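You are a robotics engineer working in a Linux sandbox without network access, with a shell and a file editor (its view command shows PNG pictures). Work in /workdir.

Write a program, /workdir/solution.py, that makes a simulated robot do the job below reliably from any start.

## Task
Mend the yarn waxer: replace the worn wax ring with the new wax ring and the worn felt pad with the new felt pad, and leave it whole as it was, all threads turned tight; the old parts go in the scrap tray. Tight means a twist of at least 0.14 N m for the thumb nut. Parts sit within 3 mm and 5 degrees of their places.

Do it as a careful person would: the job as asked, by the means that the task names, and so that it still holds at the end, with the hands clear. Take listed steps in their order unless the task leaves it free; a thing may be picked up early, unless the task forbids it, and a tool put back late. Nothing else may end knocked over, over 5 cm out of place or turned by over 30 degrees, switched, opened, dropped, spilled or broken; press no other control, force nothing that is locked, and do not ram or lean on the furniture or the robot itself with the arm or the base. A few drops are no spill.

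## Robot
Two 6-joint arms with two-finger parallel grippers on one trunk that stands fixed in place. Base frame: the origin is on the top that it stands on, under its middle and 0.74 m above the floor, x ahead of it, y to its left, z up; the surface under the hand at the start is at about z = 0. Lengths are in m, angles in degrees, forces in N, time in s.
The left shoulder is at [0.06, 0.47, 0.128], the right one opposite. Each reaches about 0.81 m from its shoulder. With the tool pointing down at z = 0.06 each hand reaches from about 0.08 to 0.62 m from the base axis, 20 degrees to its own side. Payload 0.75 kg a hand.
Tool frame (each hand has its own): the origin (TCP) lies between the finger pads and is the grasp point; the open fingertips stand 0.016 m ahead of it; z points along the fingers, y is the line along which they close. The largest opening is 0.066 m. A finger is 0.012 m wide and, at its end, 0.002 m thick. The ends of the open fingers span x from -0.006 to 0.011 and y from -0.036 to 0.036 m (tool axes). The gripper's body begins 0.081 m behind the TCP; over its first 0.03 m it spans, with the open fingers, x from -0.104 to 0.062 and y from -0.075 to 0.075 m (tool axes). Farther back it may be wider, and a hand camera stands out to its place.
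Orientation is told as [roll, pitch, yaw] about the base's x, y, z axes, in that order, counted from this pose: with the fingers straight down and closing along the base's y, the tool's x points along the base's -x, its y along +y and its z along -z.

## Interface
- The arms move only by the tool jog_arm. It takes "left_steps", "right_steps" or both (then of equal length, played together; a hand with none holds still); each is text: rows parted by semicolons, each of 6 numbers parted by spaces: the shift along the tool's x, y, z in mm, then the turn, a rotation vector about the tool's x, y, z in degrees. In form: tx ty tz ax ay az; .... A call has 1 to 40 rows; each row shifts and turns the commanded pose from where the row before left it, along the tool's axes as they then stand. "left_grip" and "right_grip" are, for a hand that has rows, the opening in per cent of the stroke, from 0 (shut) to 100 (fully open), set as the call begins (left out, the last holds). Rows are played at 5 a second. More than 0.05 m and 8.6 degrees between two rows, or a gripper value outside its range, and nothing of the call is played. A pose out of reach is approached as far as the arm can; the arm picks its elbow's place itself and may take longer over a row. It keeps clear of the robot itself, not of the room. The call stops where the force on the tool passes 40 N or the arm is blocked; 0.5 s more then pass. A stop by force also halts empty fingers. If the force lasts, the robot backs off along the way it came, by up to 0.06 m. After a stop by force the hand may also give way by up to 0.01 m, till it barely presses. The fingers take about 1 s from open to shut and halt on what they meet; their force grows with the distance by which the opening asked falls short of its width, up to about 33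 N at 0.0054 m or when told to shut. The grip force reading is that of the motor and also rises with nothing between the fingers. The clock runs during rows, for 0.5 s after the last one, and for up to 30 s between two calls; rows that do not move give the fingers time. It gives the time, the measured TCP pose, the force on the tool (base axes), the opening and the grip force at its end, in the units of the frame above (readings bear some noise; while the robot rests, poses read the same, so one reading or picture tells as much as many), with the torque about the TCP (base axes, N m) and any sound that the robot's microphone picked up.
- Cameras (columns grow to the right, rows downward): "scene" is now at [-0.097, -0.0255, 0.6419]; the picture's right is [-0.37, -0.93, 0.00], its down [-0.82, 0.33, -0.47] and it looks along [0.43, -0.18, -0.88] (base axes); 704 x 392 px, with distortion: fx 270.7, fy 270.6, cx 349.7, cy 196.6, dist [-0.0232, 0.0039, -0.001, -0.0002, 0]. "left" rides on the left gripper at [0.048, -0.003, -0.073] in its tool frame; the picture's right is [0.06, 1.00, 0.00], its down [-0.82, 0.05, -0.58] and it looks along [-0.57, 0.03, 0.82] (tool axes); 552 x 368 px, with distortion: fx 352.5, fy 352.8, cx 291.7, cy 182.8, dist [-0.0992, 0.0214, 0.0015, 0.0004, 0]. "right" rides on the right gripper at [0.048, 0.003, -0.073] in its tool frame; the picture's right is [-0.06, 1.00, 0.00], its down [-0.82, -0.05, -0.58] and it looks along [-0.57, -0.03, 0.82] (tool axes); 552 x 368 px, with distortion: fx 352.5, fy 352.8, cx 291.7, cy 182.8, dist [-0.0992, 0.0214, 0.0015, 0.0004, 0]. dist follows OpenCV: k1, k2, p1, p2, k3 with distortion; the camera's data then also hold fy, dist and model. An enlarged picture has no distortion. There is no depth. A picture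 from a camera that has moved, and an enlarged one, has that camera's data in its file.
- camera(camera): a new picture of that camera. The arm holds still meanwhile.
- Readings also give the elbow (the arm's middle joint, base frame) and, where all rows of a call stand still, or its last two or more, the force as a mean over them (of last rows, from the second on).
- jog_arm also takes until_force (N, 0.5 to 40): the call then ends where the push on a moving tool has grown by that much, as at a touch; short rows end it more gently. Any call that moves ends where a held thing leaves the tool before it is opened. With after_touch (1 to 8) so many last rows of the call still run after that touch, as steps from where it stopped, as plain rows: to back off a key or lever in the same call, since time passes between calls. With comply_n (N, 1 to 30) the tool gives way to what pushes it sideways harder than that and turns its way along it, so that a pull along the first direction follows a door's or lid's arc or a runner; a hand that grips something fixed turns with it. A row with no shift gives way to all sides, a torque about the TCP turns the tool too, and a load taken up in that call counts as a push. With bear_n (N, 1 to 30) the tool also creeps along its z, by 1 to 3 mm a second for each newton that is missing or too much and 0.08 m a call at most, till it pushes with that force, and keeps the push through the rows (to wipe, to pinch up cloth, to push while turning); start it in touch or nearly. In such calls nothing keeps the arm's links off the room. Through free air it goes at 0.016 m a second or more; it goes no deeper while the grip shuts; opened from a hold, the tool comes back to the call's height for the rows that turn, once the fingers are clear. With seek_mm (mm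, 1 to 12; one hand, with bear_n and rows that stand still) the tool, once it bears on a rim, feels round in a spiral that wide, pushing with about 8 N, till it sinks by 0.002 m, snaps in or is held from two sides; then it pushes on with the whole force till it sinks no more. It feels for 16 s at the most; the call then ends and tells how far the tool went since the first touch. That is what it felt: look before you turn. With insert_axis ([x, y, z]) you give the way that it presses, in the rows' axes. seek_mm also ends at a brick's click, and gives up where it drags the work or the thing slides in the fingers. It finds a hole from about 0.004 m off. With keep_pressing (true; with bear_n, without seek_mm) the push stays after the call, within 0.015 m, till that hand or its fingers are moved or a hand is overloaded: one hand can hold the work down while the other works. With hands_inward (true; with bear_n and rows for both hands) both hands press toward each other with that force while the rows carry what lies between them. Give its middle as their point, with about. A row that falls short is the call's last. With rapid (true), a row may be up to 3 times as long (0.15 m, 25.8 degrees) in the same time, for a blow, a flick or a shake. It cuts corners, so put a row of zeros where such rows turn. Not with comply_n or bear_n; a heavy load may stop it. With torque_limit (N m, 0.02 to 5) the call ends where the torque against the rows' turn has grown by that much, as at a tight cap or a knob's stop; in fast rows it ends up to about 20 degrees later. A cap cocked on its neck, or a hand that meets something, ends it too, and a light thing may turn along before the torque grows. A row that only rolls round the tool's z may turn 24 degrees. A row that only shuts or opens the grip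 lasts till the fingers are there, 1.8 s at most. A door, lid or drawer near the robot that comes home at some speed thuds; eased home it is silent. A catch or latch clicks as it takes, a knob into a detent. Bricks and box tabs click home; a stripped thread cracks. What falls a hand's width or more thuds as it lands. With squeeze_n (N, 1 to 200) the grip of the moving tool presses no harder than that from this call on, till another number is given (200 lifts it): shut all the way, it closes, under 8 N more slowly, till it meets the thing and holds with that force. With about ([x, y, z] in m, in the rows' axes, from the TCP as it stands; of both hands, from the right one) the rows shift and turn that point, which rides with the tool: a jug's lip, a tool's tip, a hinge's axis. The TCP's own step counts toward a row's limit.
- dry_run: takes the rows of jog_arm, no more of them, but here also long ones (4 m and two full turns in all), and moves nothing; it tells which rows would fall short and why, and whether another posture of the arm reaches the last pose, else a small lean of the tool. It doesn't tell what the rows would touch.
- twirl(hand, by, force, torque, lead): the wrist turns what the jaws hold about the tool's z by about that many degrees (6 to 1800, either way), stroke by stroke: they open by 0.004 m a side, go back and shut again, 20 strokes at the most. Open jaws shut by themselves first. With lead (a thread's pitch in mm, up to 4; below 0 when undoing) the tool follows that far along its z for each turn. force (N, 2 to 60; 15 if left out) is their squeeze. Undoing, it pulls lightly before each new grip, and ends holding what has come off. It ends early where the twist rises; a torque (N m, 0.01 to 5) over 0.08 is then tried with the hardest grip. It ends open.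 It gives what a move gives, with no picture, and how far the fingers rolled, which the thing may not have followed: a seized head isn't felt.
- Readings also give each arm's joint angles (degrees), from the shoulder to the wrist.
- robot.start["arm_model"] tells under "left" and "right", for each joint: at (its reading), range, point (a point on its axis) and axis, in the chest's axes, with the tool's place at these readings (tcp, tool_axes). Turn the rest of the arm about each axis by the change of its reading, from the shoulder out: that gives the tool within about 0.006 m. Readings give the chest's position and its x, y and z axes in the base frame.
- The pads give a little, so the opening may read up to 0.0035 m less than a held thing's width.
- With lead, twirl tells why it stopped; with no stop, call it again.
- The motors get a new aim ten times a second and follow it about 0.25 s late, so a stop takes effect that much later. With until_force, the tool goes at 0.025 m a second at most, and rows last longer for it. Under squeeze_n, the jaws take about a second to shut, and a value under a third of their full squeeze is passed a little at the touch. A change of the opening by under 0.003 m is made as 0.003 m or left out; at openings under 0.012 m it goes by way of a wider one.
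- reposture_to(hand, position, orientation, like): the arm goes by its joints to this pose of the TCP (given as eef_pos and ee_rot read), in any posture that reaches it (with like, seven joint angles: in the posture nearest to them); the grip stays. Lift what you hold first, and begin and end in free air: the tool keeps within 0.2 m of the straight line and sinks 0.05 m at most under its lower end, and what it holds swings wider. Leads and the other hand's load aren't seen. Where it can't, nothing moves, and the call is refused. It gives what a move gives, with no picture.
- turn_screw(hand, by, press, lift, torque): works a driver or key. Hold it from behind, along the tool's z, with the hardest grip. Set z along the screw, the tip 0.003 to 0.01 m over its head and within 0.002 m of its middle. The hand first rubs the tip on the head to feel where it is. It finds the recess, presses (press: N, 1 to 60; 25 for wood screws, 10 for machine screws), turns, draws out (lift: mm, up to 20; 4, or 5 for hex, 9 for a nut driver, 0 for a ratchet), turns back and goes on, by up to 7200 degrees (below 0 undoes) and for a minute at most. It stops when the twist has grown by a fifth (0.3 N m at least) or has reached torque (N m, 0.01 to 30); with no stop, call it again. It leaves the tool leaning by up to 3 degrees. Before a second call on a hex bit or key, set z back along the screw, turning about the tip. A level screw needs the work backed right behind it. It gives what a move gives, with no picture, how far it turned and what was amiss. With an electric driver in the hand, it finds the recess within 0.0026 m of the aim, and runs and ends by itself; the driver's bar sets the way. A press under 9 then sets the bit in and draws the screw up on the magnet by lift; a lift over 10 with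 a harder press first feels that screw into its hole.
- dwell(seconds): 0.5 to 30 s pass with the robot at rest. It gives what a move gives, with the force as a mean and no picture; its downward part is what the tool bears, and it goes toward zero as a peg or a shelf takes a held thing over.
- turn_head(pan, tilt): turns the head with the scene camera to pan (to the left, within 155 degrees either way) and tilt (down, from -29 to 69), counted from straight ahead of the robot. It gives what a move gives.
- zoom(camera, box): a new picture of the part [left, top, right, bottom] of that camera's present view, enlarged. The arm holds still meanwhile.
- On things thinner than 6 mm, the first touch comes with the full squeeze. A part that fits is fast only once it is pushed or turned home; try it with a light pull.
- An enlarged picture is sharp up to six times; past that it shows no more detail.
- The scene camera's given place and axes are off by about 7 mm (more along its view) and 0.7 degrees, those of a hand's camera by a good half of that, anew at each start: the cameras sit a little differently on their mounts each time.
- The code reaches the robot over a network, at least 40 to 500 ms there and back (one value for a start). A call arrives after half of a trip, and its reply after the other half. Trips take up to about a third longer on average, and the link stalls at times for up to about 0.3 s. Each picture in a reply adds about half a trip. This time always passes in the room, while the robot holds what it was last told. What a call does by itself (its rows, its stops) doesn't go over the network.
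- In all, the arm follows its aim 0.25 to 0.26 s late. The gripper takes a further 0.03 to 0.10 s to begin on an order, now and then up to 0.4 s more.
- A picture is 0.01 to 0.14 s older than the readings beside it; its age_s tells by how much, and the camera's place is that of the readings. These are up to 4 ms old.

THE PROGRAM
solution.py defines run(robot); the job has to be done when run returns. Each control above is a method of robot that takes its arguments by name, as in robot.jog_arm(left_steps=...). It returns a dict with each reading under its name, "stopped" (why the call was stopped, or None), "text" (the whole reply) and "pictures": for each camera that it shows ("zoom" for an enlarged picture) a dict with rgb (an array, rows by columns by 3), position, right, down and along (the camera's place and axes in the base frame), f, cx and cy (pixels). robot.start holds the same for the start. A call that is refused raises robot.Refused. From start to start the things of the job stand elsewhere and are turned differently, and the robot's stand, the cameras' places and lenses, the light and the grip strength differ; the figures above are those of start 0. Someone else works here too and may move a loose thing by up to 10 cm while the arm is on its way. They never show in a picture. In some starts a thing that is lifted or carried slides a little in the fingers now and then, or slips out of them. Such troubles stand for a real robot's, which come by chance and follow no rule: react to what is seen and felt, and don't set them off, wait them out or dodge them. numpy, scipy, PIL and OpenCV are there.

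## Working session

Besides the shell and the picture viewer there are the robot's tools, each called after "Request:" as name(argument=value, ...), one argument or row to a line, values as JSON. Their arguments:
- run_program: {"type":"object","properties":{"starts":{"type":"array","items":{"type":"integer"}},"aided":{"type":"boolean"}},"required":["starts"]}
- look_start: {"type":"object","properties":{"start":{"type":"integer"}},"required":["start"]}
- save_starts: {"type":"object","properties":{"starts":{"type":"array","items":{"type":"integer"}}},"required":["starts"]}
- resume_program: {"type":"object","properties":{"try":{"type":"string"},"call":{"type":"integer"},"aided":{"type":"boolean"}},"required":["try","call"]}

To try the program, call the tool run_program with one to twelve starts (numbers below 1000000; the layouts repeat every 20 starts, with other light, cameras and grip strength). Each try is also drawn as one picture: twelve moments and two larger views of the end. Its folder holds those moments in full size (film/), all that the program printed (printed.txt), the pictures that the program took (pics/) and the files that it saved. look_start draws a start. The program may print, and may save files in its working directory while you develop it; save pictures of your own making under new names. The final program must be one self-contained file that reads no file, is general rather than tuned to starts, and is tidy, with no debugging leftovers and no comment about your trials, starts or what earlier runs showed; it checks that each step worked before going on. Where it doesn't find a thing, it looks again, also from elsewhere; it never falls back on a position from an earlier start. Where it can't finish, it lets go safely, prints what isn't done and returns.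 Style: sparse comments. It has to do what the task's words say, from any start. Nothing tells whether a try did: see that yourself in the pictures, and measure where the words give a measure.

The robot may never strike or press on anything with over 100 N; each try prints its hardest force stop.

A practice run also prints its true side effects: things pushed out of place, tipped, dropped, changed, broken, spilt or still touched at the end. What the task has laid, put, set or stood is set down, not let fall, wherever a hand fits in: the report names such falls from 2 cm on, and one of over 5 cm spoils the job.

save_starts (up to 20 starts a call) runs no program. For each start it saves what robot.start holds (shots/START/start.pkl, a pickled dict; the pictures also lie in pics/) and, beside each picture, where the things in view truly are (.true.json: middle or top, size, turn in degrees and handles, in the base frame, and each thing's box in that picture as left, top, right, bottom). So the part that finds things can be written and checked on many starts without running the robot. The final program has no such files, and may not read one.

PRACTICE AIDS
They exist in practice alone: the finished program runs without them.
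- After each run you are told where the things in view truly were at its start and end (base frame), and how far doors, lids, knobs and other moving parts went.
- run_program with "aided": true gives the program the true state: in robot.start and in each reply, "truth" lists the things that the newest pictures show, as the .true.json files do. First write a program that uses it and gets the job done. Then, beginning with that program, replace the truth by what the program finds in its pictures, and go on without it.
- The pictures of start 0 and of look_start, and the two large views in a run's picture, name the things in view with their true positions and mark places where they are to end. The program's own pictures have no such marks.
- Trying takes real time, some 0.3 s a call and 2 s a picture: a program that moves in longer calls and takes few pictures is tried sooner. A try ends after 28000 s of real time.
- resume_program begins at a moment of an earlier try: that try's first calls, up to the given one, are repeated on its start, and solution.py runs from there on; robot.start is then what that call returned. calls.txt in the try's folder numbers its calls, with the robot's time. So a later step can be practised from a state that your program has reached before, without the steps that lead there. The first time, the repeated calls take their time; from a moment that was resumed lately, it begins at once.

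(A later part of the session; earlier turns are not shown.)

```bash
cd /workdir && cat src/h_hand.py src/i_bench.py
```

```text
SAFE_HEIGHT = 0.155
SEEN = 0.4
YAWS = np.arange(-180, 180, 15) * DEG


def backed(T, up, back=0.0):
    return T @ upright([back, 0, -up])


class Hand(Arm):
    """An arm with its camera and the part that it holds. hold is that part's pose in the tool frame."""
    BODY = hand_underside(Arm.STROKE)

    def __init__(self, robot, side, error):
        super().__init__(robot, side, error)
        self.told_mount = self.mount = inv(self.read) @ View(robot.start["pictures"][side]).pose
        self.part, self.hold = None, None
        self.room = Room(np.zeros(CELLS.shape[:2]))

    def camera(self):
        return self.pose @ self.mount

    def picture(self):
        view = View(self.robot.camera(camera=self.side)["pictures"][self.side])
        self.read = view.pose @ inv(self.told_mount)
        self.q = self.chain.solve(self.read, self.q)
        view.pose = self.camera()
        return view

    def calibrate(self):
        mount, share = find_mount(self.picture(), self.pose, self.width)
        if share > 0.6:
            self.mount = mount
        return share > 0.85

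    def look(self):
        """A view with the fingers and the held part screened off, from which that part's hold is measured anew."""
        view = self.picture()
        for finger in fingers(self.width + (2 * MM if self.part else 0)):
            view.screen(apply(self.pose, finger))
        if self.part:
            self.measure_hold(view)
            view.screen(apply(self.pose @ self.hold, self.part.solid))
        return view

    def measure_hold(self, view):
        part, T = self.part, self.pose @ self.hold
        poses = [turned(shifted(T, sunk * self.pose[:3, 2]), part.middle(T), pitch * self.pose[:3, 1])
                 for sunk, pitch in product([0, -5 * MM, 5 * MM], np.radians([0, -15, 15, -30, 30]))]
        slid = part.find(view, poses, 8 * MM, 5 * MM, 4 * MM, 8 * DEG)
        kept = part.find(view, [T], 2 * MM, 2 * MM, 1.5 * MM, 2 * DEG)
        score, T = slid if slid[0] > kept[0] + 0.12 else kept
        if score > SEEN:
            self.hold = inv(self.pose) @ T
        else:
            self.check_hold(doubt=True)

    def check_hold(self, doubt=False):
        """Felt is held too lightly for the opening to tell; in doubt, the fingers feel for it."""
        part = self.part
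        if part and part.soft and doubt:
            self.command(self.aim, rest=6, opening=0, squeeze_n=6)
        if part and self.width < 1.2 * part.radius:
            self.part = None
            raise Trouble("the %s slipped out of the fingers" % part.name)
        if part and part.soft and doubt:
            self.grip(part)

    def solids(self):
        """Convex solids that hold the hand and the arm."""
        elbow, wrist = self.chain.links(self.q)[2][[2, 4]]
        ball = slab(0.055, 0.055, -0.055, 0.055, 0.03)
        hand = np.vstack([self.BODY, grid(0.085, 0.075, -0.14, 0.1) - [0.02, 0, 0]])
        return [apply(self.pose, hand)] + [np.vstack([ball + a, ball + b]) for a, b in (
            (wrist, apply(self.pose, -0.14 * UP)), (wrist, elbow), (elbow, self.chain.shoulder))]

    def step(self, goal, **options):
        """Heads for goal, minding the held part. Tells whether the hand met something."""
        for _ in range(2):
            stopped = self.move(goal, **options)
            self.check_hold(doubt="left the tool" in (stopped or ""))
            if "left the tool" not in (stopped or ""):
                break
        return bool(stopped)

    def go(self, goal, **options):
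        if goal[2, 3] < min(SAFE_HEIGHT, self.pose[2, 3]) - 5 * MM:
            options.update(until_force=20, step=0.01)
        for _ in range(2):
            if not self.step(goal, **options) or norm(twist_to(self.pose, goal)[:3]) < 4 * MM:
                return
            options = dict(until_force=15, step=0.01)
        raise Trouble("the %s hand met something on its way" % self.side)

    def glide(self, goal, up, heights, force=12):
        """Goes along up, each step making good the last one's miss, till it touches. Tells whether it did."""
        for height in heights:
            aim = shifted(goal, height * up)
            way = np.sign(twist_to(self.pose, aim)[:3] @ up) * up
            if self.step(aim, step=0.005, until_force=force) or self.force @ way < -force:
                return True
        return False

    def rise(self):
        if self.pose[2, 3] < SAFE_HEIGHT - 8 * MM:
            self.go(at_height(self.pose, SAFE_HEIGHT), step=0.02)

    def clearance(self, *poses):
        """The room that the hand has on straight ways through these poses."""
        way = [nudged(a, share * twist_to(a, b)) for a, b in zip(poses, poses[1:]) for share in np.linspace(0, 1, 7)]
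        return np.mean([min(4, self.room.around(apply(T, self.BODY))) for T in way or poses])

    def travel(self, goal, **options):
        """Goes up, across and round what stands tall, and down to goal."""
        self.rise()
        start, above = self.pose, at_height(goal, max(goal[2, 3], SAFE_HEIGHT))
        rolls = [self.roll_at(start), self.roll_at(above)]
        points = (start[:3, 3] + above[:3, 3]) / 2 - np.outer([0, 0.05, 0.1], [1, 0, 0])
        vias = [hand_pose(point, self.bearing(point) + np.mean(rolls)) for point in points]
        vias = vias[:1] + [T for T in vias[1:] if self.reaches(T)]
        choice = np.argmax([self.clearance(start, T, above) - 0.3 * i for i, T in enumerate(vias)])
        if choice or abs(rolls[1] - rolls[0]) > 90 * DEG:
            self.go(vias[choice])
        self.go(above, **options)
        if above[2, 3] > goal[2, 3] + MM:
            self.go(goal)

    def withdraw(self):
        goal = hand_pose([0.3, self.chain.shoulder[1], 0.21], 0)
        if norm(twist_to(self.pose, goal)[:3]) > 0.02:
            self.travel(goal)

    def visit(self, target, back, side=0.0):
        """Looks at target from about that far short of it, and from that far round to the side."""
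        def vantage(far, angle):
            yaw = self.bearing(target) + side + angle
            T = at_height(hand_pose(target - far * heading(yaw), yaw), SAFE_HEIGHT + 4 * MM)
            return (self.clearance(T) - 40 * (far - back) - abs(angle) if self.reaches(T) else -np.inf), T
        merit, T = max((vantage(*choice) for choice in product(back + np.arange(0, 0.25, 0.02), YAWS)), key=first)
        if merit == -np.inf:
            raise Trouble("the %s hand can't get near enough to look" % self.side)
        self.travel(T, opening=None if self.part else self.STROKE)
        return self.look()

    def grip(self, part, squeeze=16):
        """Felt is only just dented, or its hole would clamp the spindle."""
        opening, squeeze = (2 * part.radius - 3 * MM, 200) if part.soft else (0, squeeze)
        if self.command(self.aim, rest=2, opening=opening, squeeze_n=squeeze):
            self.command(self.aim, rest=2, opening=opening)

    def open(self, opening):
        self.part = None
        self.command(self.aim, rest=1, opening=opening)

    def let_go(self):
        self.open(2 * self.part.radius + 0.012)
        self.go(backed(self.pose, 0.02), step=0.01)
        self.rise()
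LEANS = [lean * DEG * heading(way * DEG) for lean in (20, 40, 65, 90) for way in range(0, 360, 30)]


class Bench:
    """What lies where on the table, as the cameras tell it.

    stack holds the heights of the parts on the spindle, loose the poses of those that lie about.
    """
    AREA = grid(0.26, 0.52, 0) + [0.3, -0.05, 0]

    def __init__(self, robot):
        self.robot, self.calibration = robot, Calibration()
        self.right, self.left = self.hands = [Hand(robot, side, self.calibration.errors[side]) for side in ("right", "left")]
        white = [[-0.32, -0.5, -0.45], [-0.08, -0.2, 1.2]]
        self.lower_disc = Part("lower disc", 48, 9, 35, white)
        self.old_ring = Part("worn wax ring", 38, 16, 44, [[-0.05, -0.05, -1.1], [0.16, 0.28, -0.2]], bevel=1)
        self.disc = Part("porcelain disc", 48, 9, 60, white)
        self.old_pad = Part("worn felt pad", 32, 9, 69, [[-0.3, -0.5, -1.7], [0, -0.15, -0.45]], soft=True)
        self.weight = Part("brass weight", 34, 16, 78, [[-0.05, 0.6, -2], [0.45, 2.2, 1]], bevel=1)
        self.nut = Part("thumb nut", 29.8, 19, 96, [[-0.35, -0.6, -3.5], [0.03, -0.12, -1]], bevel=2, hole=0, neck=5)
        self.ring = Part("new wax ring", 38, 16, 44, [[-0.35, 0.22, -0.7], [0.1, 1, 1.2]], bevel=1)
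        self.pad = Part("new felt pad", 32, 9, 69, [[0.4, -0.7, -2.6], [1.8, -0.1, -0.2]], soft=True)
        built = (self.lower_disc, self.old_ring, self.disc, self.old_pad, self.weight, self.nut)
        self.stack, self.loose = {part: part.seat for part in built}, {}
        self.head = self.overview = self.close_up = None
        self.waxer = self.tray = self.board = self.wood = self.tall = None

    def aim_head(self, pan, tilt):
        self.robot.turn_head(pan=pan, tilt=tilt)
        self.head = View(self.robot.camera(camera="scene")["pictures"]["scene"])
        self.head.told = self.head.pose

    def from_head(self, view):
        return nudged(view.told, self.calibration.errors["scene"])

    def zoom(self, points):
        """An enlarged view of these points from the head."""
        self.head.pose = self.from_head(self.head)
        uv = self.head.pixels(points)
        low = np.clip(uv.min(0), 0, self.head.size - 30)
        high = np.clip(uv.max(0), low + 30, self.head.size)
        view = View(self.robot.zoom(camera="scene", box=[int(v) for v in (*low, *high)])["pictures"]["zoom"])
        view.told = view.pose
        view.pose = self.from_head(view)
        for solid in self.right.solids() + self.left.solids():
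            view.screen(solid)
        return view

    def sight(self, view, camera, guess=None):
        reaches = (8, 6, 4, 3, 2) if guess is None else (25, 15, 10, 6, 4, 3, 2)
        T = self.calibration.sight(view, camera, waxer_contours(view, self.stack), reaches, guess)
        if T is not None:
            self.waxer = T
        return T is not None

    def sight_waxer(self, hand, view):
        """Measures the waxer in a hand's view. Tells whether it is about where it was."""
        self.calibration.loosen_waxer(0.7 * MM, 0.4 * DEG)
        if self.sight(view, hand.camera):
            return True
        yaws = self.calibration.state[32] + np.radians([-6, 0, 6])
        evidence = from_above(view, greenness(view), PLATE_TOP)
        guess, _ = find_rectangle(evidence, PLATE_HALF, cells_near(self.waxer[:3, 3], 0.05), yaws)
        return self.sight(view, hand.camera, guess)

    def survey(self):
        """Finds the waxer, the board, the tray, the bare wood and whatever stands tall. Tells whether it could."""
        view = self.overview = self.zoom(self.AREA)
        T, score = find_rectangle(from_above(view, greenness(view), PLATE_TOP), PLATE_HALF)
        if score < 0.45:
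            return False
        self.calibration.place_waxer(T)
        self.close_up = self.zoom(apply(T, slab(0.13, 0.07, 0, 0.06, 0.01)))
        if not self.sight(self.close_up, lambda: self.from_head(self.close_up), T):
            return False
        view.pose = self.from_head(view)
        known = cells_in(self.waxer, PLATE_HALF + 5 * MM)
        self.board, _ = find_rectangle(np.where(known, -1, from_above(view, greyness(view), BOARD_TOP)), BOARD_HALF)
        known |= cells_in(self.board, BOARD_HALF + 5 * MM)
        self.tray, score = find_rectangle(np.where(known, -1, from_above(view, greyness(view), TRAY_RIM)), TRAY_HALF)
        known |= cells_in(self.tray, TRAY_HALF + 15 * MM)
        wood = from_above(view, woodness(view), 0)
        self.wood = wood > 0
        self.tall = rising_outward((wood < 0) & ~known)
        self.right.room = self.left.room = self.room()
        return score > 0.35

    def sight_tray(self, view):
        evidence = from_above(view, greyness(view), TRAY_RIM) * ~cells_in(self.waxer, PLATE_HALF + 0.02)
        T, score = find_rectangle(evidence, TRAY_HALF, cells_near(self.tray[:3, 3], 0.03))
        if score > 0.35:
            self.tray = T
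        return score > 0.35

    def on_spindle(self, height, yaw=0.0):
        return upright(apply(self.waxer, height * UP), yaw)

    def in_tray(self, part):
        if part not in self.loose:
            return False
        place = apply(inv(self.tray), part.middle(self.loose[part]))
        return (abs(place[:2]) < TRAY_HALF - 0.6 * part.radius).all() and tilt_of(self.loose[part]) < 12 * DEG

    def floor(self):
        """The heights of the surfaces on which a part can lie."""
        heights = np.zeros(CELLS.shape[:2], np.float32)
        heights[cells_in(self.board, BOARD_HALF)] = BOARD_TOP
        heights[cells_in(self.tray, TRAY_HALF)] = TRAY_FLOOR
        heights[cells_in(self.waxer, PLATE_HALF)] = PLATE_TOP
        return heights

    def heights(self, but=None, spindle=True):
        heights = np.maximum(self.floor(), self.tall)
        rim = cells_in(self.tray, TRAY_HALF + 3 * MM) & ~cells_in(self.tray, TRAY_HALF - 8 * MM)
        things = [(rim, TRAY_RIM), (cells_near(np.zeros(2), 0.06), 0.06), (cells_near(np.zeros(2), 0.03), 1)]
        things += [(cells_near(hand.chain.shoulder, 0.085), 0.14) for hand in self.hands]
        things += [(cells_near(apply(self.waxer, [x, 0, 0]), 0.015), 0.072) for x in (-0.085, 0.085)]
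        things += [(cells_near(self.waxer[:3, 3], 0.025), 0.122)] * spindle
        things += [(cells_near(part.middle(T), part.radius), apply(T, part.solid)[:, 2].max() + 3 * MM)
                   for part, T in self.loose.items() if part is not but]
        for cells, height in things:
            heights[cells] = np.maximum(heights[cells], height)
        return heights

    def room(self, but=None, spindle=True):
        return Room(self.heights(but, spindle))

    def forget(self, part):
        self.stack.pop(part, None)
        self.loose.pop(part, None)

    def find_on_spindle(self, view, part):
        """Tells whether the part is on the spindle, and notes how high."""
        poses = [self.on_spindle(height) for height in np.arange(part.seat, STUD_TOP - 2 * MM, 3 * MM)]
        score, T = part.find(view, poses, 1 * MM, 0.6 * MM, 3 * MM, 1.5 * DEG)
        if score > SEEN:
            self.forget(part)
            self.stack[part] = apply(inv(self.waxer), T[:3, 3])[2]
        return score > SEEN

    def identify(self, view, part, point, radius):
        """The score and pose of the part, looked for within radius of point, lying flat or otherwise."""
        floor = self.floor()[cell_of(point)]
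        spot = point * [1, 1, 0] + floor * UP
        flat = [part.resting(spot + rise * UP) for rise in np.array([0, -6, 6, -12, 12]) * MM]
        flat = part.find(view, flat, radius, radius, 4 * MM, 1 * DEG)
        leaning = part.find(view, [part.resting(spot - floor / 2 * UP, lean) for lean in LEANS], radius, radius, radius, 8 * DEG)
        return leaning if leaning[0] > flat[0] + 0.08 and tilt_of(leaning[1]) > 7 * DEG else flat

    def likely_places(self, view, part):
        """Where, of all that the view shows of the table, things look most like the part."""
        floor, found, places = self.floor(), [], []
        for point in CELLS[48::24, ::24].reshape(-1, 2):
            T = upright([*point, floor[cell_of(point)]])
            if view.shows(T[:3, 3], -20) and self.tall[cell_of(point)] < 0.15:
                found.append(part.search(view, T, 0.035))
        taken = [other.middle(T) for other, T in self.loose.items() if other is not part]
        barred = (self.tall > 0.06) | cells_near(np.zeros(2), 0.06)
        barred |= cells_near(self.right.chain.shoulder, 0.135) | cells_near(self.left.chain.shoulder, 0.135)
        for _, T in sorted(found, key=first, reverse=True):
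            sight = part.middle(T) - view.pose[:3, 3]
            point = part.middle(T) + sight * (floor[cell_of(T[:3, 3])] - T[2, 3]) / sight[2]
            if not barred[cell_of(point)] and all(norm((point - p)[:2]) > 0.02 for p in taken + places):
                places.append(point)
        return places[:4]
```

```bash
cd /workdir && cat src/j_handling.py
```

```text
HEAD_POSES = [(-5, 62), (-25, 58), (15, 58), (-5, 48)]
TRAY_SPOTS = np.array(list(product([-25, 25, -40, 40], [0, -15, 15], [TRAY_FLOOR / MM]))) * MM


class Handling:
    """Finding, taking and setting down parts."""

    def __init__(self, robot):
        self.bench = Bench(robot)
        self.right, self.left = self.hands = self.bench.hands
        self.misses = []

    def holder(self, part):
        return next((hand for hand in self.hands if hand.part is part), None)

    def make_way_for(self, hand):
        (self.left if hand is self.right else self.right).withdraw()

    def survey(self):
        for hand in self.hands:
            hand.withdraw()
        if self.bench.head and self.bench.survey():
            return
        for pan, tilt in HEAD_POSES:
            self.bench.aim_head(pan, tilt)
            if self.bench.survey():
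                return
        raise Trouble("the waxer and the tray can't be seen")

    def look_at_waxer(self, hand, back=0.07):
        self.make_way_for(hand)
        for attempt, side in enumerate(np.radians([0, 0, 40])):
            if attempt == 1:
                self.survey()
            view = hand.visit(self.bench.waxer[:3, 3], 0.18 if hand.part else back, side)
            if self.bench.sight_waxer(hand, view):
                return view
        raise Trouble("the waxer can't be made out from near")

    def look_for(self, part, last_seen=None):
        """Finds a part anew: from the head, then with the hands' cameras."""
        bench = self.bench
        bench.forget(part)
        if bench.find_on_spindle(bench.close_up, part) or self.spot(part, bench.overview):
            return
        targets = [bench.waxer[:3, 3], bench.board[:3, 3], bench.tray[:3, 3]]
        for target, side in product(targets if last_seen is None else [last_seen] + targets, np.radians([0, 60])):
            hand = self.left if target[1] > 0.04 else self.right
            self.make_way_for(hand)
            view = hand.visit(target, 0.1, side)
            if (bench.sight_waxer(hand, view) and bench.find_on_spindle(view, part)) or self.spot(part, view):
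                return
        raise Trouble("the %s can't be found" % part.name)

    def spot(self, part, view):
        """Tells whether the view shows the part lying somewhere. Places where a hand has missed it count for less."""
        bench, found = self.bench, [(0.0, None)]
        for point in bench.likely_places(view, part):
            near = bench.zoom(point + slab(0.05, 0.05, -0.01, 0.02, 0.005)) if view is bench.overview else view
            score, T = bench.identify(near, part, point, 0.015)
            found.append((score - 0.15 * sum(p is part and norm(q - point) < 0.025 for p, q in self.misses), T))
            if found[-1][0] > 2 * SEEN:
                break
        score, T = max(found, key=first)
        if score > SEEN:
            point = part.middle(T)
            bench.loose[part] = part.resting(point * [1, 1, 0] + bench.floor()[cell_of(point)] * UP, rotvec(T[:3, :3]))
        return score > SEEN

    @staticmethod
    def grasp(part, T, yaw=0.0, pitch=0.0):
        """The hand's pose that has the part at T across a diameter, with the fingertips just clear of its underside."""
        depth = part.height / 2 - part.gap + 3 * MM * abs(np.sin(pitch))
        R = T[:3, :3] @ turn(yaw * UP) @ FINGERS_DOWN @ turn([0, pitch, 0])
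        return pose(R, part.middle(T) - R @ [TIP_MIDDLE, 0, TIPS - depth])

    @staticmethod
    def best_pose(hand, room, choices, opening):
        """Of these (cost, pose) the pose within reach that has most room for its cost, if any."""
        points = hand_underside(opening)
        usable = [(room.around(apply(T, points)) - 0.6 * abs(hand.roll_at(T)) - cost, T) for cost, T in choices
                  if T[2, 2] < -np.cos(48 * DEG) and all(map(hand.reaches, (T, at_height(T, SAFE_HEIGHT))))]
        return max(usable, key=first)[1] if usable else None

    def plan_grasp(self, hand, part):
        T = self.bench.loose[part]
        pitches = np.radians([0] if tilt_of(T) < 7 * DEG else [0, -30, 30, -60, 60, -90, 90])
        choices = [(3 * abs(pitch), self.grasp(part, T, yaw, pitch)) for yaw, pitch in product(YAWS, pitches)]
        choices = [(cost + 12 * abs(grasp[2, 1]) + tilt_of(grasp), grasp) for cost, grasp in choices]
        return self.best_pose(hand, self.bench.room(but=part), choices, 2 * part.radius + 0.016)

    def close_on(self, hand, part, T, grasp, measure):
        """Takes hold of the part at T. measure(view) gives its pose once more, from just above it."""
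        hold = inv(grasp) @ T
        clear = TIPS - apply(hold, part.solid)[:, 2].min() + 4 * MM
        hand.go(backed(grasp, clear + 8 * MM), opening=2 * part.radius + 0.016)
        T = measure(hand.look())
        grasp = T @ inv(hold)
        if hand.glide(grasp, -grasp[:3, 2], (clear, 5 * MM, 0)) and norm(twist_to(hand.pose, grasp)[:3]) > 2.5 * MM:
            raise Trouble("the fingers met something beside the %s" % part.name)
        hand.settle(grasp, 1.6 * MM)
        hand.grip(part)
        if abs(hand.width - 2 * part.radius + 2.5 * MM) > 4.5 * MM:
            raise Trouble("the fingers missed the %s" % part.name)
        hold = inv(hand.pose) @ T
        hand.part, hand.hold = part, shifted(hold, [0, -part.middle(hold)[1], 0])

    def pick(self, hand, part, grasp):
        bench = self.bench
        self.make_way_for(hand)
        hand.travel(backed(grasp, 0.055, 0.02), opening=hand.STROKE)
        point = part.middle(bench.loose[part])
        score, T = bench.identify(hand.look(), part, point, 0.025)
        if score < SEEN:
            self.misses.append((part, point))
            raise Trouble("the %s isn't where it was" % part.name)
        bench.loose[part] = T
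        grasp = self.plan_grasp(hand, part)
        if grasp is None:
            return
        if norm(twist_to(hand.pose, grasp)[3:]) > 20 * DEG:
            hand.travel(backed(grasp, 0.055))

        def measure(view):
            score, near = part.find(view, [T], 8 * MM, 4 * MM, 3 * MM, (1 if tilt_of(T) < 7 * DEG else 4) * DEG)
            if score < SEEN:
                raise Trouble("the %s isn't where it was" % part.name)
            return near
        self.close_on(hand, part, T, grasp, measure)
        del bench.loose[part]
        hand.go(shifted(hand.pose, 0.02 * UP), step=0.01)
        hand.look()

    def free_spots(self, part, hands):
        """Places on bare wood or on the board where these hands can set the part down and take it up."""
        bench = self.bench
        heights, points = bench.heights(but=part), hand_underside(2 * part.radius + 0.016)
        room, margin = Room(heights), part.radius + 0.012
        board = cells_in(bench.board, BOARD_HALF - margin) & (grown(heights > BOARD_TOP + MM, margin) == 0)
        usable = (board | (grown(~bench.wood | (heights > 0), margin) == 0)) & (CELLS[..., 0] > 0.05)
        for hand in hands:
            usable &= cells_near(hand.chain.shoulder, 0.535) & ~cells_near(hand.chain.shoulder, 0.23)
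        spots = np.dstack([CELLS, heights])[::4, ::4][usable[::4, ::4]]
        merit = -8 * np.linalg.norm(spots - bench.waxer[:3, 3], axis=1) - 1.0 * (spots[:, 2] > 0)
        if len(hands) == 1:
            merit -= 3 * (np.linalg.norm(spots - self.left.chain.shoulder, axis=1) < 0.6)
        for hand in hands:
            bearing = np.arctan2(*(spots - hand.chain.shoulder).T[1::-1])
            merit += np.max([room.around(apply(self.grasp(part, np.eye(4), yaw), points) + spots[:, None])
                             - 0.6 * abs(wrap(yaw - bearing)) for yaw in YAWS[::2]], axis=0)
        return spots[np.argsort(-merit)[:3]]

    def set_down(self, hand, spots):
        """Sets the held part down on the best of these spots, as flat as a lean of the hand can make it."""
        bench, part = self.bench, hand.part

        def over(spot, yaw):
            lean = swing(hand.hold[:3, 2], -UP)
            T = pose(turn(yaw * UP) @ FINGERS_DOWN @ turn(unit(lean) * min(norm(lean), 35 * DEG)), np.zeros(3))
            held = T @ hand.hold
            return shifted(T, part.middle(part.resting(spot, rotvec(held[:3, :3]))) - part.middle(held))

        choices = [(0.02 * i, over(spot, yaw)) for i, spot in enumerate(spots) for yaw in YAWS]
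        goal = self.best_pose(hand, bench.room(but=part), choices, 2 * part.radius + 0.012)
        if goal is None:
            raise Trouble("there is no place for the %s" % part.name)
        spot = min(spots, key=lambda spot: norm(spot - part.middle(goal @ hand.hold)))
        hand.travel(shifted(goal, 0.035 * UP))
        hand.look()
        goal = over(spot, yaw_of(goal))
        touched = hand.glide(goal, UP, np.array([14, 4, -8, -18]) * MM, force=10)
        if not touched or hand.pose[2, 3] > goal[2, 3] + 8 * MM:
            raise Trouble("the place for the %s isn't clear" % part.name)
        bench.loose[part] = upright(part.middle(hand.pose @ hand.hold) * [1, 1, 0] + spot[2] * UP)
        hand.let_go()
```

```bash
cd /workdir && cat src/k_job.py; cat dev/tail.py
```

```text
PITCH = 1 * MM
STROKE_TURN = 168 * DEG
STROKE_RISE = PITCH * STROKE_TURN / (2 * np.pi)
THREAD = 6.5 * MM
TIGHT = 0.22


class Job(Handling):
    """The work on the waxer. Each step tells whether it is seen to be done, and else works toward that."""

    def __init__(self, robot):
        super().__init__(robot)
        self.tight = False

    def get_bearings(self):
        for hand in self.hands:
            hand.withdraw()
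            for yaw in np.radians([-20, 20, 0]):
                if hand.calibrate():
                    break
                hand.go(hand_pose(hand.pose[:3, 3], yaw))
        self.survey()
        for hand in (self.left, self.right):
            self.look_at_waxer(hand, back=0.11)
        self.survey()
        for part in (self.bench.ring, self.bench.pad):
            self.look_for(part)

    def over_spindle(self, hand, height):
        """The hand's pose that has the held part upright on the spindle's line, at this height."""
        now = hand.pose @ hand.hold
        return pose(turn(swing(now[:3, 2], UP)) @ now[:3, :3], apply(self.bench.waxer, height * UP)) @ inv(hand.hold)

    def held_height(self, hand):
        return (inv(self.bench.waxer) @ hand.pose @ hand.hold)[2, 3]

    def slide(self, hand, end, force=12):
        """Takes the held part along the spindle in short steps. Tells whether it met something."""
        start = self.held_height(hand)
        heights = np.linspace(start, end, int(abs(end - start) / 0.012) + 2)[1:]
        return hand.glide(self.over_spindle(hand, 0), self.bench.waxer[:3, 2], heights, force)

    def take_hold(self, hand, part):
        """Grips the topmost part on the spindle."""
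        bench = self.bench
        self.look_at_waxer(hand)
        yaw = hand.bearing(bench.waxer[:3, 3])
        T = bench.on_spindle(bench.stack[part], yaw)
        hand.go(at_height(self.grasp(part, T), STUD_TOP + TIPS + 0.02))

        def measure(view):
            if not bench.sight_waxer(hand, view):
                raise Trouble("the waxer isn't where it was")
            return bench.on_spindle(bench.stack[part], yaw)
        self.close_on(hand, part, T, self.grasp(part, T), measure)

    def draw_off(self, hand):
        part = hand.part
        if self.slide(hand, STUD_TOP + 0.01, force=15) and self.slide(hand, STUD_TOP + 0.01, force=10):
            self.lower(hand)
            raise Trouble("the %s doesn't come off the spindle" % part.name)
        del self.bench.stack[part]
        hand.look()

    def lower(self, hand):
        """Slides the held part down the spindle till it bears, and lets go there."""
        part = hand.part
        if not self.slide(hand, part.seat - 9 * MM, force=10) or self.held_height(hand) < part.seat - 7 * MM:
            raise Trouble("the %s doesn't come to its seat" % part.name)
        self.bench.stack[part] = max(part.seat, self.held_height(hand))
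        hand.let_go()

    def fetch(self, part, hands):
        """Gets the part squarely into one of these hands, by way of the table where need be."""
        bench = self.bench
        for _ in range(8):
            hand = self.holder(part)
            if hand in hands and tilt_of(hand.hold) < 12 * DEG:
                return hand
            if hand:
                self.set_down(hand, self.free_spots(part, {hand, self.right}))
            elif part is bench.nut and part in bench.stack:
                self.unscrew()
            elif part in bench.stack:
                self.take_hold(self.right, part)
                self.draw_off(self.right)
            else:
                grasps = ((hand, self.plan_grasp(hand, part)) for hand in self.hands)
                hand, grasp = next((pair for pair in grasps if pair[1] is not None), (None, None))
                if hand is None:
                    raise Trouble("the %s is out of reach" % part.name)
                self.pick(hand, part, grasp)
        raise Trouble("the %s can't be held squarely" % part.name)

    def bring_over_stud(self, hand):
        bench = self.bench
        for again in (False, True):
            if again:
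                self.look_at_waxer(hand)
            level = hand_pose(bench.waxer[:3, 3] + SAFE_HEIGHT * UP, hand.bearing(bench.waxer[:3, 3]))
            hand.travel(shifted(level, -level[:3, :3] @ hand.hold[:3, 3] * [1, 1, 0]))
            hand.go(self.over_spindle(hand, STUD_TOP + 0.018))
            if bench.sight_waxer(hand, hand.look()):
                hand.glide(self.over_spindle(hand, 0), UP, STUD_TOP + np.array([0.012, 0.007, 0.003]))
                return
        raise Trouble("the waxer isn't where it was")

    def seek(self, hand):
        hand.command(hand.aim, rest=2, bear_n=5, seek_mm=3)
        hand.check_hold()

    def put_on(self, hand):
        part = hand.part
        self.bring_over_stud(hand)
        if self.slide(hand, 0.089) and not part.soft:
            self.seek(hand)
            self.slide(hand, 0.089)
        if part.soft:
            hand.look()
        if self.held_height(hand) > 0.094:
            raise Trouble("the %s doesn't go on the spindle" % part.name)
        self.lower(hand)

    def stroke_middle(self):
        """The yaw about which the right hand has most room to turn the nut."""
        hand, room = self.right, self.bench.room(spindle=False)
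        centre, points = apply(self.bench.waxer, 0.108 * UP), hand_underside(0.045)
        bearing = hand.bearing(centre)
        sweep = np.linspace(-0.5, 0.5, 13) * STROKE_TURN

        def merit(middle):
            rooms = [room.around(apply(hand_pose(centre, middle + yaw), points)) for yaw in sweep]
            return min(rooms) - abs(middle - bearing + 25 * DEG)
        return max(bearing + np.arange(-60, 61, 10) * DEG, key=merit)

    def grip_nut(self, yaw):
        """Takes the nut on the stud with the last joint's axis on the spindle's."""
        hand, nut = self.right, self.bench.nut
        T = self.bench.on_spindle(self.bench.stack[nut], yaw)
        grasp = T @ pose(FINGERS_DOWN, (TIPS + nut.gap) * UP)
        if hand.pose[2, 3] > grasp[2, 3] + 0.01:
            hand.travel(backed(grasp, 0.032), opening=0.046)
            hand.glide(grasp, UP, (0.021, 0.006, 0))
        else:
            hand.open(0.042)
            hand.roll(hand.roll_at(hand.pose) - hand.roll_at(grasp), spin=22 * DEG)
        hand.settle(grasp, 1.4 * MM)
        hand.grip(nut, 200)
        if abs(hand.width - 2 * nut.radius + 1.5 * MM) > 3.5 * MM:
            raise Trouble("the fingers missed the thumb nut")
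        hold = inv(hand.pose) @ T
        hand.part, hand.hold = nut, shifted(hold, [0, -hold[1, 3], 0])

    def nut_lifts(self):
        """Tries the held nut with a light pull."""
        hand, start = self.right, self.right.pose
        hand.step(shifted(start, 5 * MM * UP), step=0.003, until_force=20)
        if hand.pose[2, 3] - start[2, 3] > 2.5 * MM:
            return True
        hand.step(start, step=0.003, until_force=30)
        return False

    def unscrew(self):
        hand, stack, nut = self.right, self.bench.stack, self.bench.nut
        self.look_at_waxer(hand)
        middle = self.stroke_middle()
        for stroke in range(24):
            self.grip_nut(middle - STROKE_TURN / 2)
            hand.roll(-STROKE_TURN, -STROKE_RISE, spin=(8 if stroke == 0 else 21) * DEG)
            stack[nut] = min(stack[nut] + STROKE_RISE, nut.seat + THREAD)
            if stack[nut] > nut.seat + THREAD - 0.6 * MM and self.nut_lifts():
                if not self.slide(hand, STUD_TOP + 0.01):
                    del stack[nut]
                    hand.look()
                    return
                self.slide(hand, stack[nut])
        raise Trouble("the thumb nut doesn't come off")

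    def start_nut(self):
        hand, nut = self.fetch(self.bench.nut, [self.right]), self.bench.nut
        self.bring_over_stud(hand)
        self.slide(hand, nut.seat, force=10)
        if self.held_height(hand) > nut.seat + THREAD + 2 * MM:
            self.seek(hand)
        if abs(self.held_height(hand) - nut.seat - THREAD) > 2.5 * MM:
            raise Trouble("the thumb nut doesn't go on the stud")
        self.bench.stack[nut] = nut.seat + THREAD

    def screw_down(self):
        """Turns the nut down, and then on in small steps till the twist has grown enough."""
        hand, stack, nut = self.right, self.bench.stack, self.bench.nut
        middle, idle = self.stroke_middle(), []
        for _ in range(24):
            self.grip_nut(middle + STROKE_TURN / 2)
            start = hand.roll_at(hand.pose)
            hand.step(shifted(hand.pose, -1 * MM * UP), until_force=8)
            stopped = hand.roll(STROKE_TURN - 30 * DEG, STROKE_RISE, torque_limit=0.12,
                                spin=(21 if stack[nut] > nut.seat + 2 * MM else 8) * DEG)
            stack[nut] = max(stack[nut] - PITCH * (start - hand.roll_at(hand.pose)) / (2 * np.pi), nut.seat)
            if not stopped and hand.twist > -0.16:
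                idle.append(-hand.twist)
                continue
            for _ in range(12):
                if -hand.twist - np.clip(np.median(idle or [0.06]), 0.03, 0.09) > TIGHT:
                    hand.let_go()
                    self.tight = True
                    return
                hand.roll(4 * DEG, rest=1)
        raise Trouble("the thumb nut doesn't come tight")

    def park(self, part):
        if part in self.bench.loose:
            return True
        self.set_down(self.fetch(part, [self.right]), self.free_spots(part, [self.right]))

    def look_into_tray(self):
        hand, bench = self.right, self.bench
        self.make_way_for(hand)
        view = hand.visit(bench.tray[:3, 3], 0.1)
        if not bench.sight_tray(view):
            self.survey()
        return view

    def scrap(self, part):
        bench = self.bench
        if bench.in_tray(part):
            score, T = bench.identify(self.look_into_tray(), part, part.middle(bench.loose[part]), 0.02)
            if score < SEEN:
                raise Trouble("the %s can't be seen in the tray" % part.name)
            bench.loose[part] = T
            return bench.in_tray(part)
        hand = self.fetch(part, [self.right])
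        self.look_into_tray()
        self.set_down(hand, apply(bench.tray, TRAY_SPOTS))

    def height_seen(self, part):
        """How far above its seat the part is seen on the spindle."""
        if not self.bench.find_on_spindle(self.look_at_waxer(self.right), part):
            raise Trouble("the %s can't be seen on the spindle" % part.name)
        return self.bench.stack[part] - part.seat

    def install(self, part):
        bench = self.bench
        if part not in bench.stack:
            near = self.left.reaches(hand_pose(bench.waxer[:3, 3] + (SAFE_HEIGHT + 0.04) * UP, self.left.bearing(bench.waxer[:3, 3])))
            self.put_on(self.fetch(part, self.hands[:1 + near]))
        elif self.height_seen(part) > 2.5 * MM:
            self.take_hold(self.right, part)
            self.lower(self.right)
        else:
            bench.stack[part] = part.seat
            return True

    def fasten(self, nut):
        if nut not in self.bench.stack:
            self.start_nut()
        elif self.height_seen(nut) < 2.5 * MM and self.tight:
            return True
        elif self.tight:
            self.tight = False
            self.unscrew()
            return False
        self.screw_down()

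    def recover(self, part):
        """Gets the hands clear and looks at everything anew."""
        bench = self.bench
        hand = min(self.hands, key=lambda hand: norm(hand.pose[:2, 3] - bench.waxer[:2, 3]))
        last_seen = bench.loose[part][:3, 3] if part in bench.loose else hand.pose[:3, 3] * [1, 1, 0]
        if hand.part and part in bench.stack:
            hand.let_go()
        for hand in self.hands:
            if not hand.part and hand.width < 2 * part.radius + 0.01:
                hand.open(2 * part.radius + 0.012)
        self.survey()
        if not self.holder(part):
            self.look_for(part, last_seen)

    def manage(self, step, part):
        troubles = []
        for _ in range(20):
            try:
                if troubles and troubles[-1]:
                    self.recover(part)
                    troubles.append(None)
                if step(part):
                    return
            except Trouble as trouble:
                print("Looking again:", trouble)
                troubles.append(trouble)
        raise Trouble("the %s can't be brought to its place" % part.name)

    def mend(self):
        bench = self.bench
        self.get_bearings()
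        steps = [(self.park, bench.nut), (self.park, bench.weight), (self.scrap, bench.old_pad),
                 (self.park, bench.disc), (self.scrap, bench.old_ring)]
        steps += [(self.install, part) for part in (bench.ring, bench.disc, bench.pad, bench.weight)]
        steps += [(self.fasten, bench.nut), (self.scrap, bench.old_pad), (self.scrap, bench.old_ring)]
        for step, part in steps:
            self.manage(step, part)
        for hand in self.hands:
            hand.withdraw()


def run(robot):
    Job(robot).mend()


# ---- development logging, not part of the solution ----
import pickle as _pickle, traceback as _tb, time as _time, sys as _sys
np.set_printoptions(precision=1, suppress=True, linewidth=200)
_LOG = []
_OUT = open("log.txt", "w")
def _say(*a): print(*a, file=_OUT, flush=True)
class _Spy:
    def __init__(s, robot): s.r, s.start, s.Refused, s.n, s.truth = robot, robot.start, robot.Refused, 0, {}; s.keep(robot.start); s.last = robot.start
    def keep(s, reply):
        for t in reply.get("truth") or []:
            if "centre" in t: s.truth[t["name"] + (" L" if t["name"] == "porcelain disc" and abs(t["centre"][2] - .039) < .002 else "")] = t
    def __getattr__(s, name):
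        def call(**k):
            s.n += 1
            if s.n > _MAXN: raise RuntimeError("too many calls")
            reply = getattr(s.r, name)(**k); s.keep(reply); s.last = reply
            if name == "jog_arm":
                side = "right" if "right_steps" in k else "left"
                rows = np.array([r.split() for r in k[side + "_steps"].split(";")], float)
                _say("   #%d %s" % (s.n, side[0]), rows.sum(0), {a: round(b, 2) for a, b in k.items() if "steps" not in a} or "", "p", np.array(reply[side + "_eef_pos"]) * 1e3,
                     "F", np.array(reply[side + "_ft_force"]), "tz %.2f w %.1f/%.1f" % (reply[side + "_wrist_torque"][2], reply[side + "_gripper_width"] * 1e3, reply[side + "_gripper_force"]),
                     ("STOP " + reply["stopped"].split("):")[-1].split(";")[0][:60]) if reply["stopped"] else "", "".join(" SOUND " + l for l in reply["text"].split("\n") if "sound" in l.lower() or "heard" in l.lower()))
            if name in ("camera", "zoom"): s.pic = list(reply["pictures"].values())[0]; s.picn = s.n; _say("   #%d" % s.n, name, k)
            return reply
        return call
_MAXN = globals().get("_MAXN", 1300)
def _wrap(cls, name, after=None):
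    f = getattr(cls, name)
    def g(self, *a, **k):
        if not after: _say(name, *[getattr(x, "name", getattr(x, "side", "")) for x in a], "(after #%d)" % _SPY.n)
        r = f(self, *a, **k)
        if after: after(self, r, *a, **k)
        return r
    setattr(cls, name, g)
_vinit = View.__init__
def _vinit2(self, picture):
    _vinit(self, picture); self.pic, self.n, self.truth = picture, _SPY.n, dict(_SPY.truth)
View.__init__ = _vinit2
def _entry(view, **k):
    _LOG.append(dict(n=view.n, pic=view.pic, pose=view.pose, screens=list(view.screens), truth=view.truth, **k))
def _true(view, part):
    t = view.truth.get({"new wax ring": "wax ring", "new felt pad": "felt pad"}.get(part.name, part.name))
    return np.array(t["centre"]) if t else np.full(3, np.nan)
def _find(self, r, view, poses, radius, *dev):
    how = _sys._getframe(2).f_code.co_name
    _say("  find[%d]" % view.n, how, self.name, len(poses), "score %.2f" % r[0], "at", r[1][:3, 3] * 1e3, "moved", (r[1] - poses[0])[:3, 3] * 1e3, "tilt %.0f" % np.degrees(tilt_of(r[1])), "-true", (self.middle(r[1]) - _true(view, self)) * 1e3)
    _entry(view, kind="part", how=how, name=self.name, T=poses[0], poses=poses, radius=radius, dev=dev, fit=r[1], score=r[0], hands={h.side: (h.pose, h.width, getattr(h.part, "name", None)) for h in _JOB.hands})
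def _sight(self, r, view, camera, guess=None):
    t = view.truth.get("yarn waxer")
    _say("  waxer[%d]" % view.n, r, "rough" if guess is not None else "", *((self.waxer[:3, 3] * 1e3, "tilt %.2f" % np.degrees(tilt_of(self.waxer)), "-true", (self.waxer[:2, 3] - t["centre"][:2]) * 1e3 if t else "") if r else ()))
    _entry(view, kind="waxer", ok=r, T=self.waxer if r else self.calibration.waxer, stack={p.name: h for p, h in self.stack.items()})
def _survey(self, r):
    _say("  survey", r, *((self.tray[:2, 3] * 1e3, self.board[:2, 3] * 1e3) if self.tray is not None else ()))
    _entry(self.overview, kind="survey", ok=r, T=self.waxer, tray=self.tray, board=self.board, wood=self.wood, tall=self.tall)
def _tray(self, r, view):
    t = view.truth.get("scrap tray")
    _say("  tray[%d]" % view.n, r, self.tray[:2, 3] * 1e3, "-true", (self.tray[:2, 3] - t["centre"][:2]) * 1e3 if t else "")
    _entry(view, kind="tray", ok=r, T=self.tray, waxer=self.waxer)
def _move(self, r, goal, **k):
    _say("        miss", twist_to(goal, self.pose)[:3] * 1e3, "lag", np.degrees(self.lag)[:5].round(2).tolist(), "s", self.strain[:5])
_wrap(Arm, "move", _move); _wrap(Part, "find", _find); _wrap(Bench, "sight", _sight); _wrap(Bench, "survey", _survey); _wrap(Bench, "sight_tray", _tray)
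for _c in (Handling, Job):
    for _n in [n for n, f in vars(_c).items() if callable(f) and n[0] != "_" and n not in ("grasp", "best_pose", "over_spindle", "plan_grasp", "holder", "make_way_for", "held_height", "manage", "free_spots", "stroke_middle")]: _wrap(_c, _n)
_init = Job.__init__
def _init2(self, robot):
    global _JOB
    _JOB = self; _init(self, robot)
Job.__init__ = _init2
_tinit = Trouble.__init__
def _tinit2(self, *a):
    _tinit(self, *a); _say("TROUBLE", *a, "(after #%d)" % _SPY.n)
Trouble.__init__ = _tinit2
_run = run
def run(robot):
    global _SPY
    _SPY = _Spy(robot); t0 = _time.time(); c0 = _time.process_time()
    try: _run(_SPY)
    except Exception: _say(_tb.format_exc()); print(_tb.format_exc().strip().split("\n")[-1][-200:], "after", _SPY.n)
    _say("real %.0f cpu %.0f" % (_time.time() - t0, _time.process_time() - c0))
    _pickle.dump(_LOG, open("log.pkl", "wb"))
```

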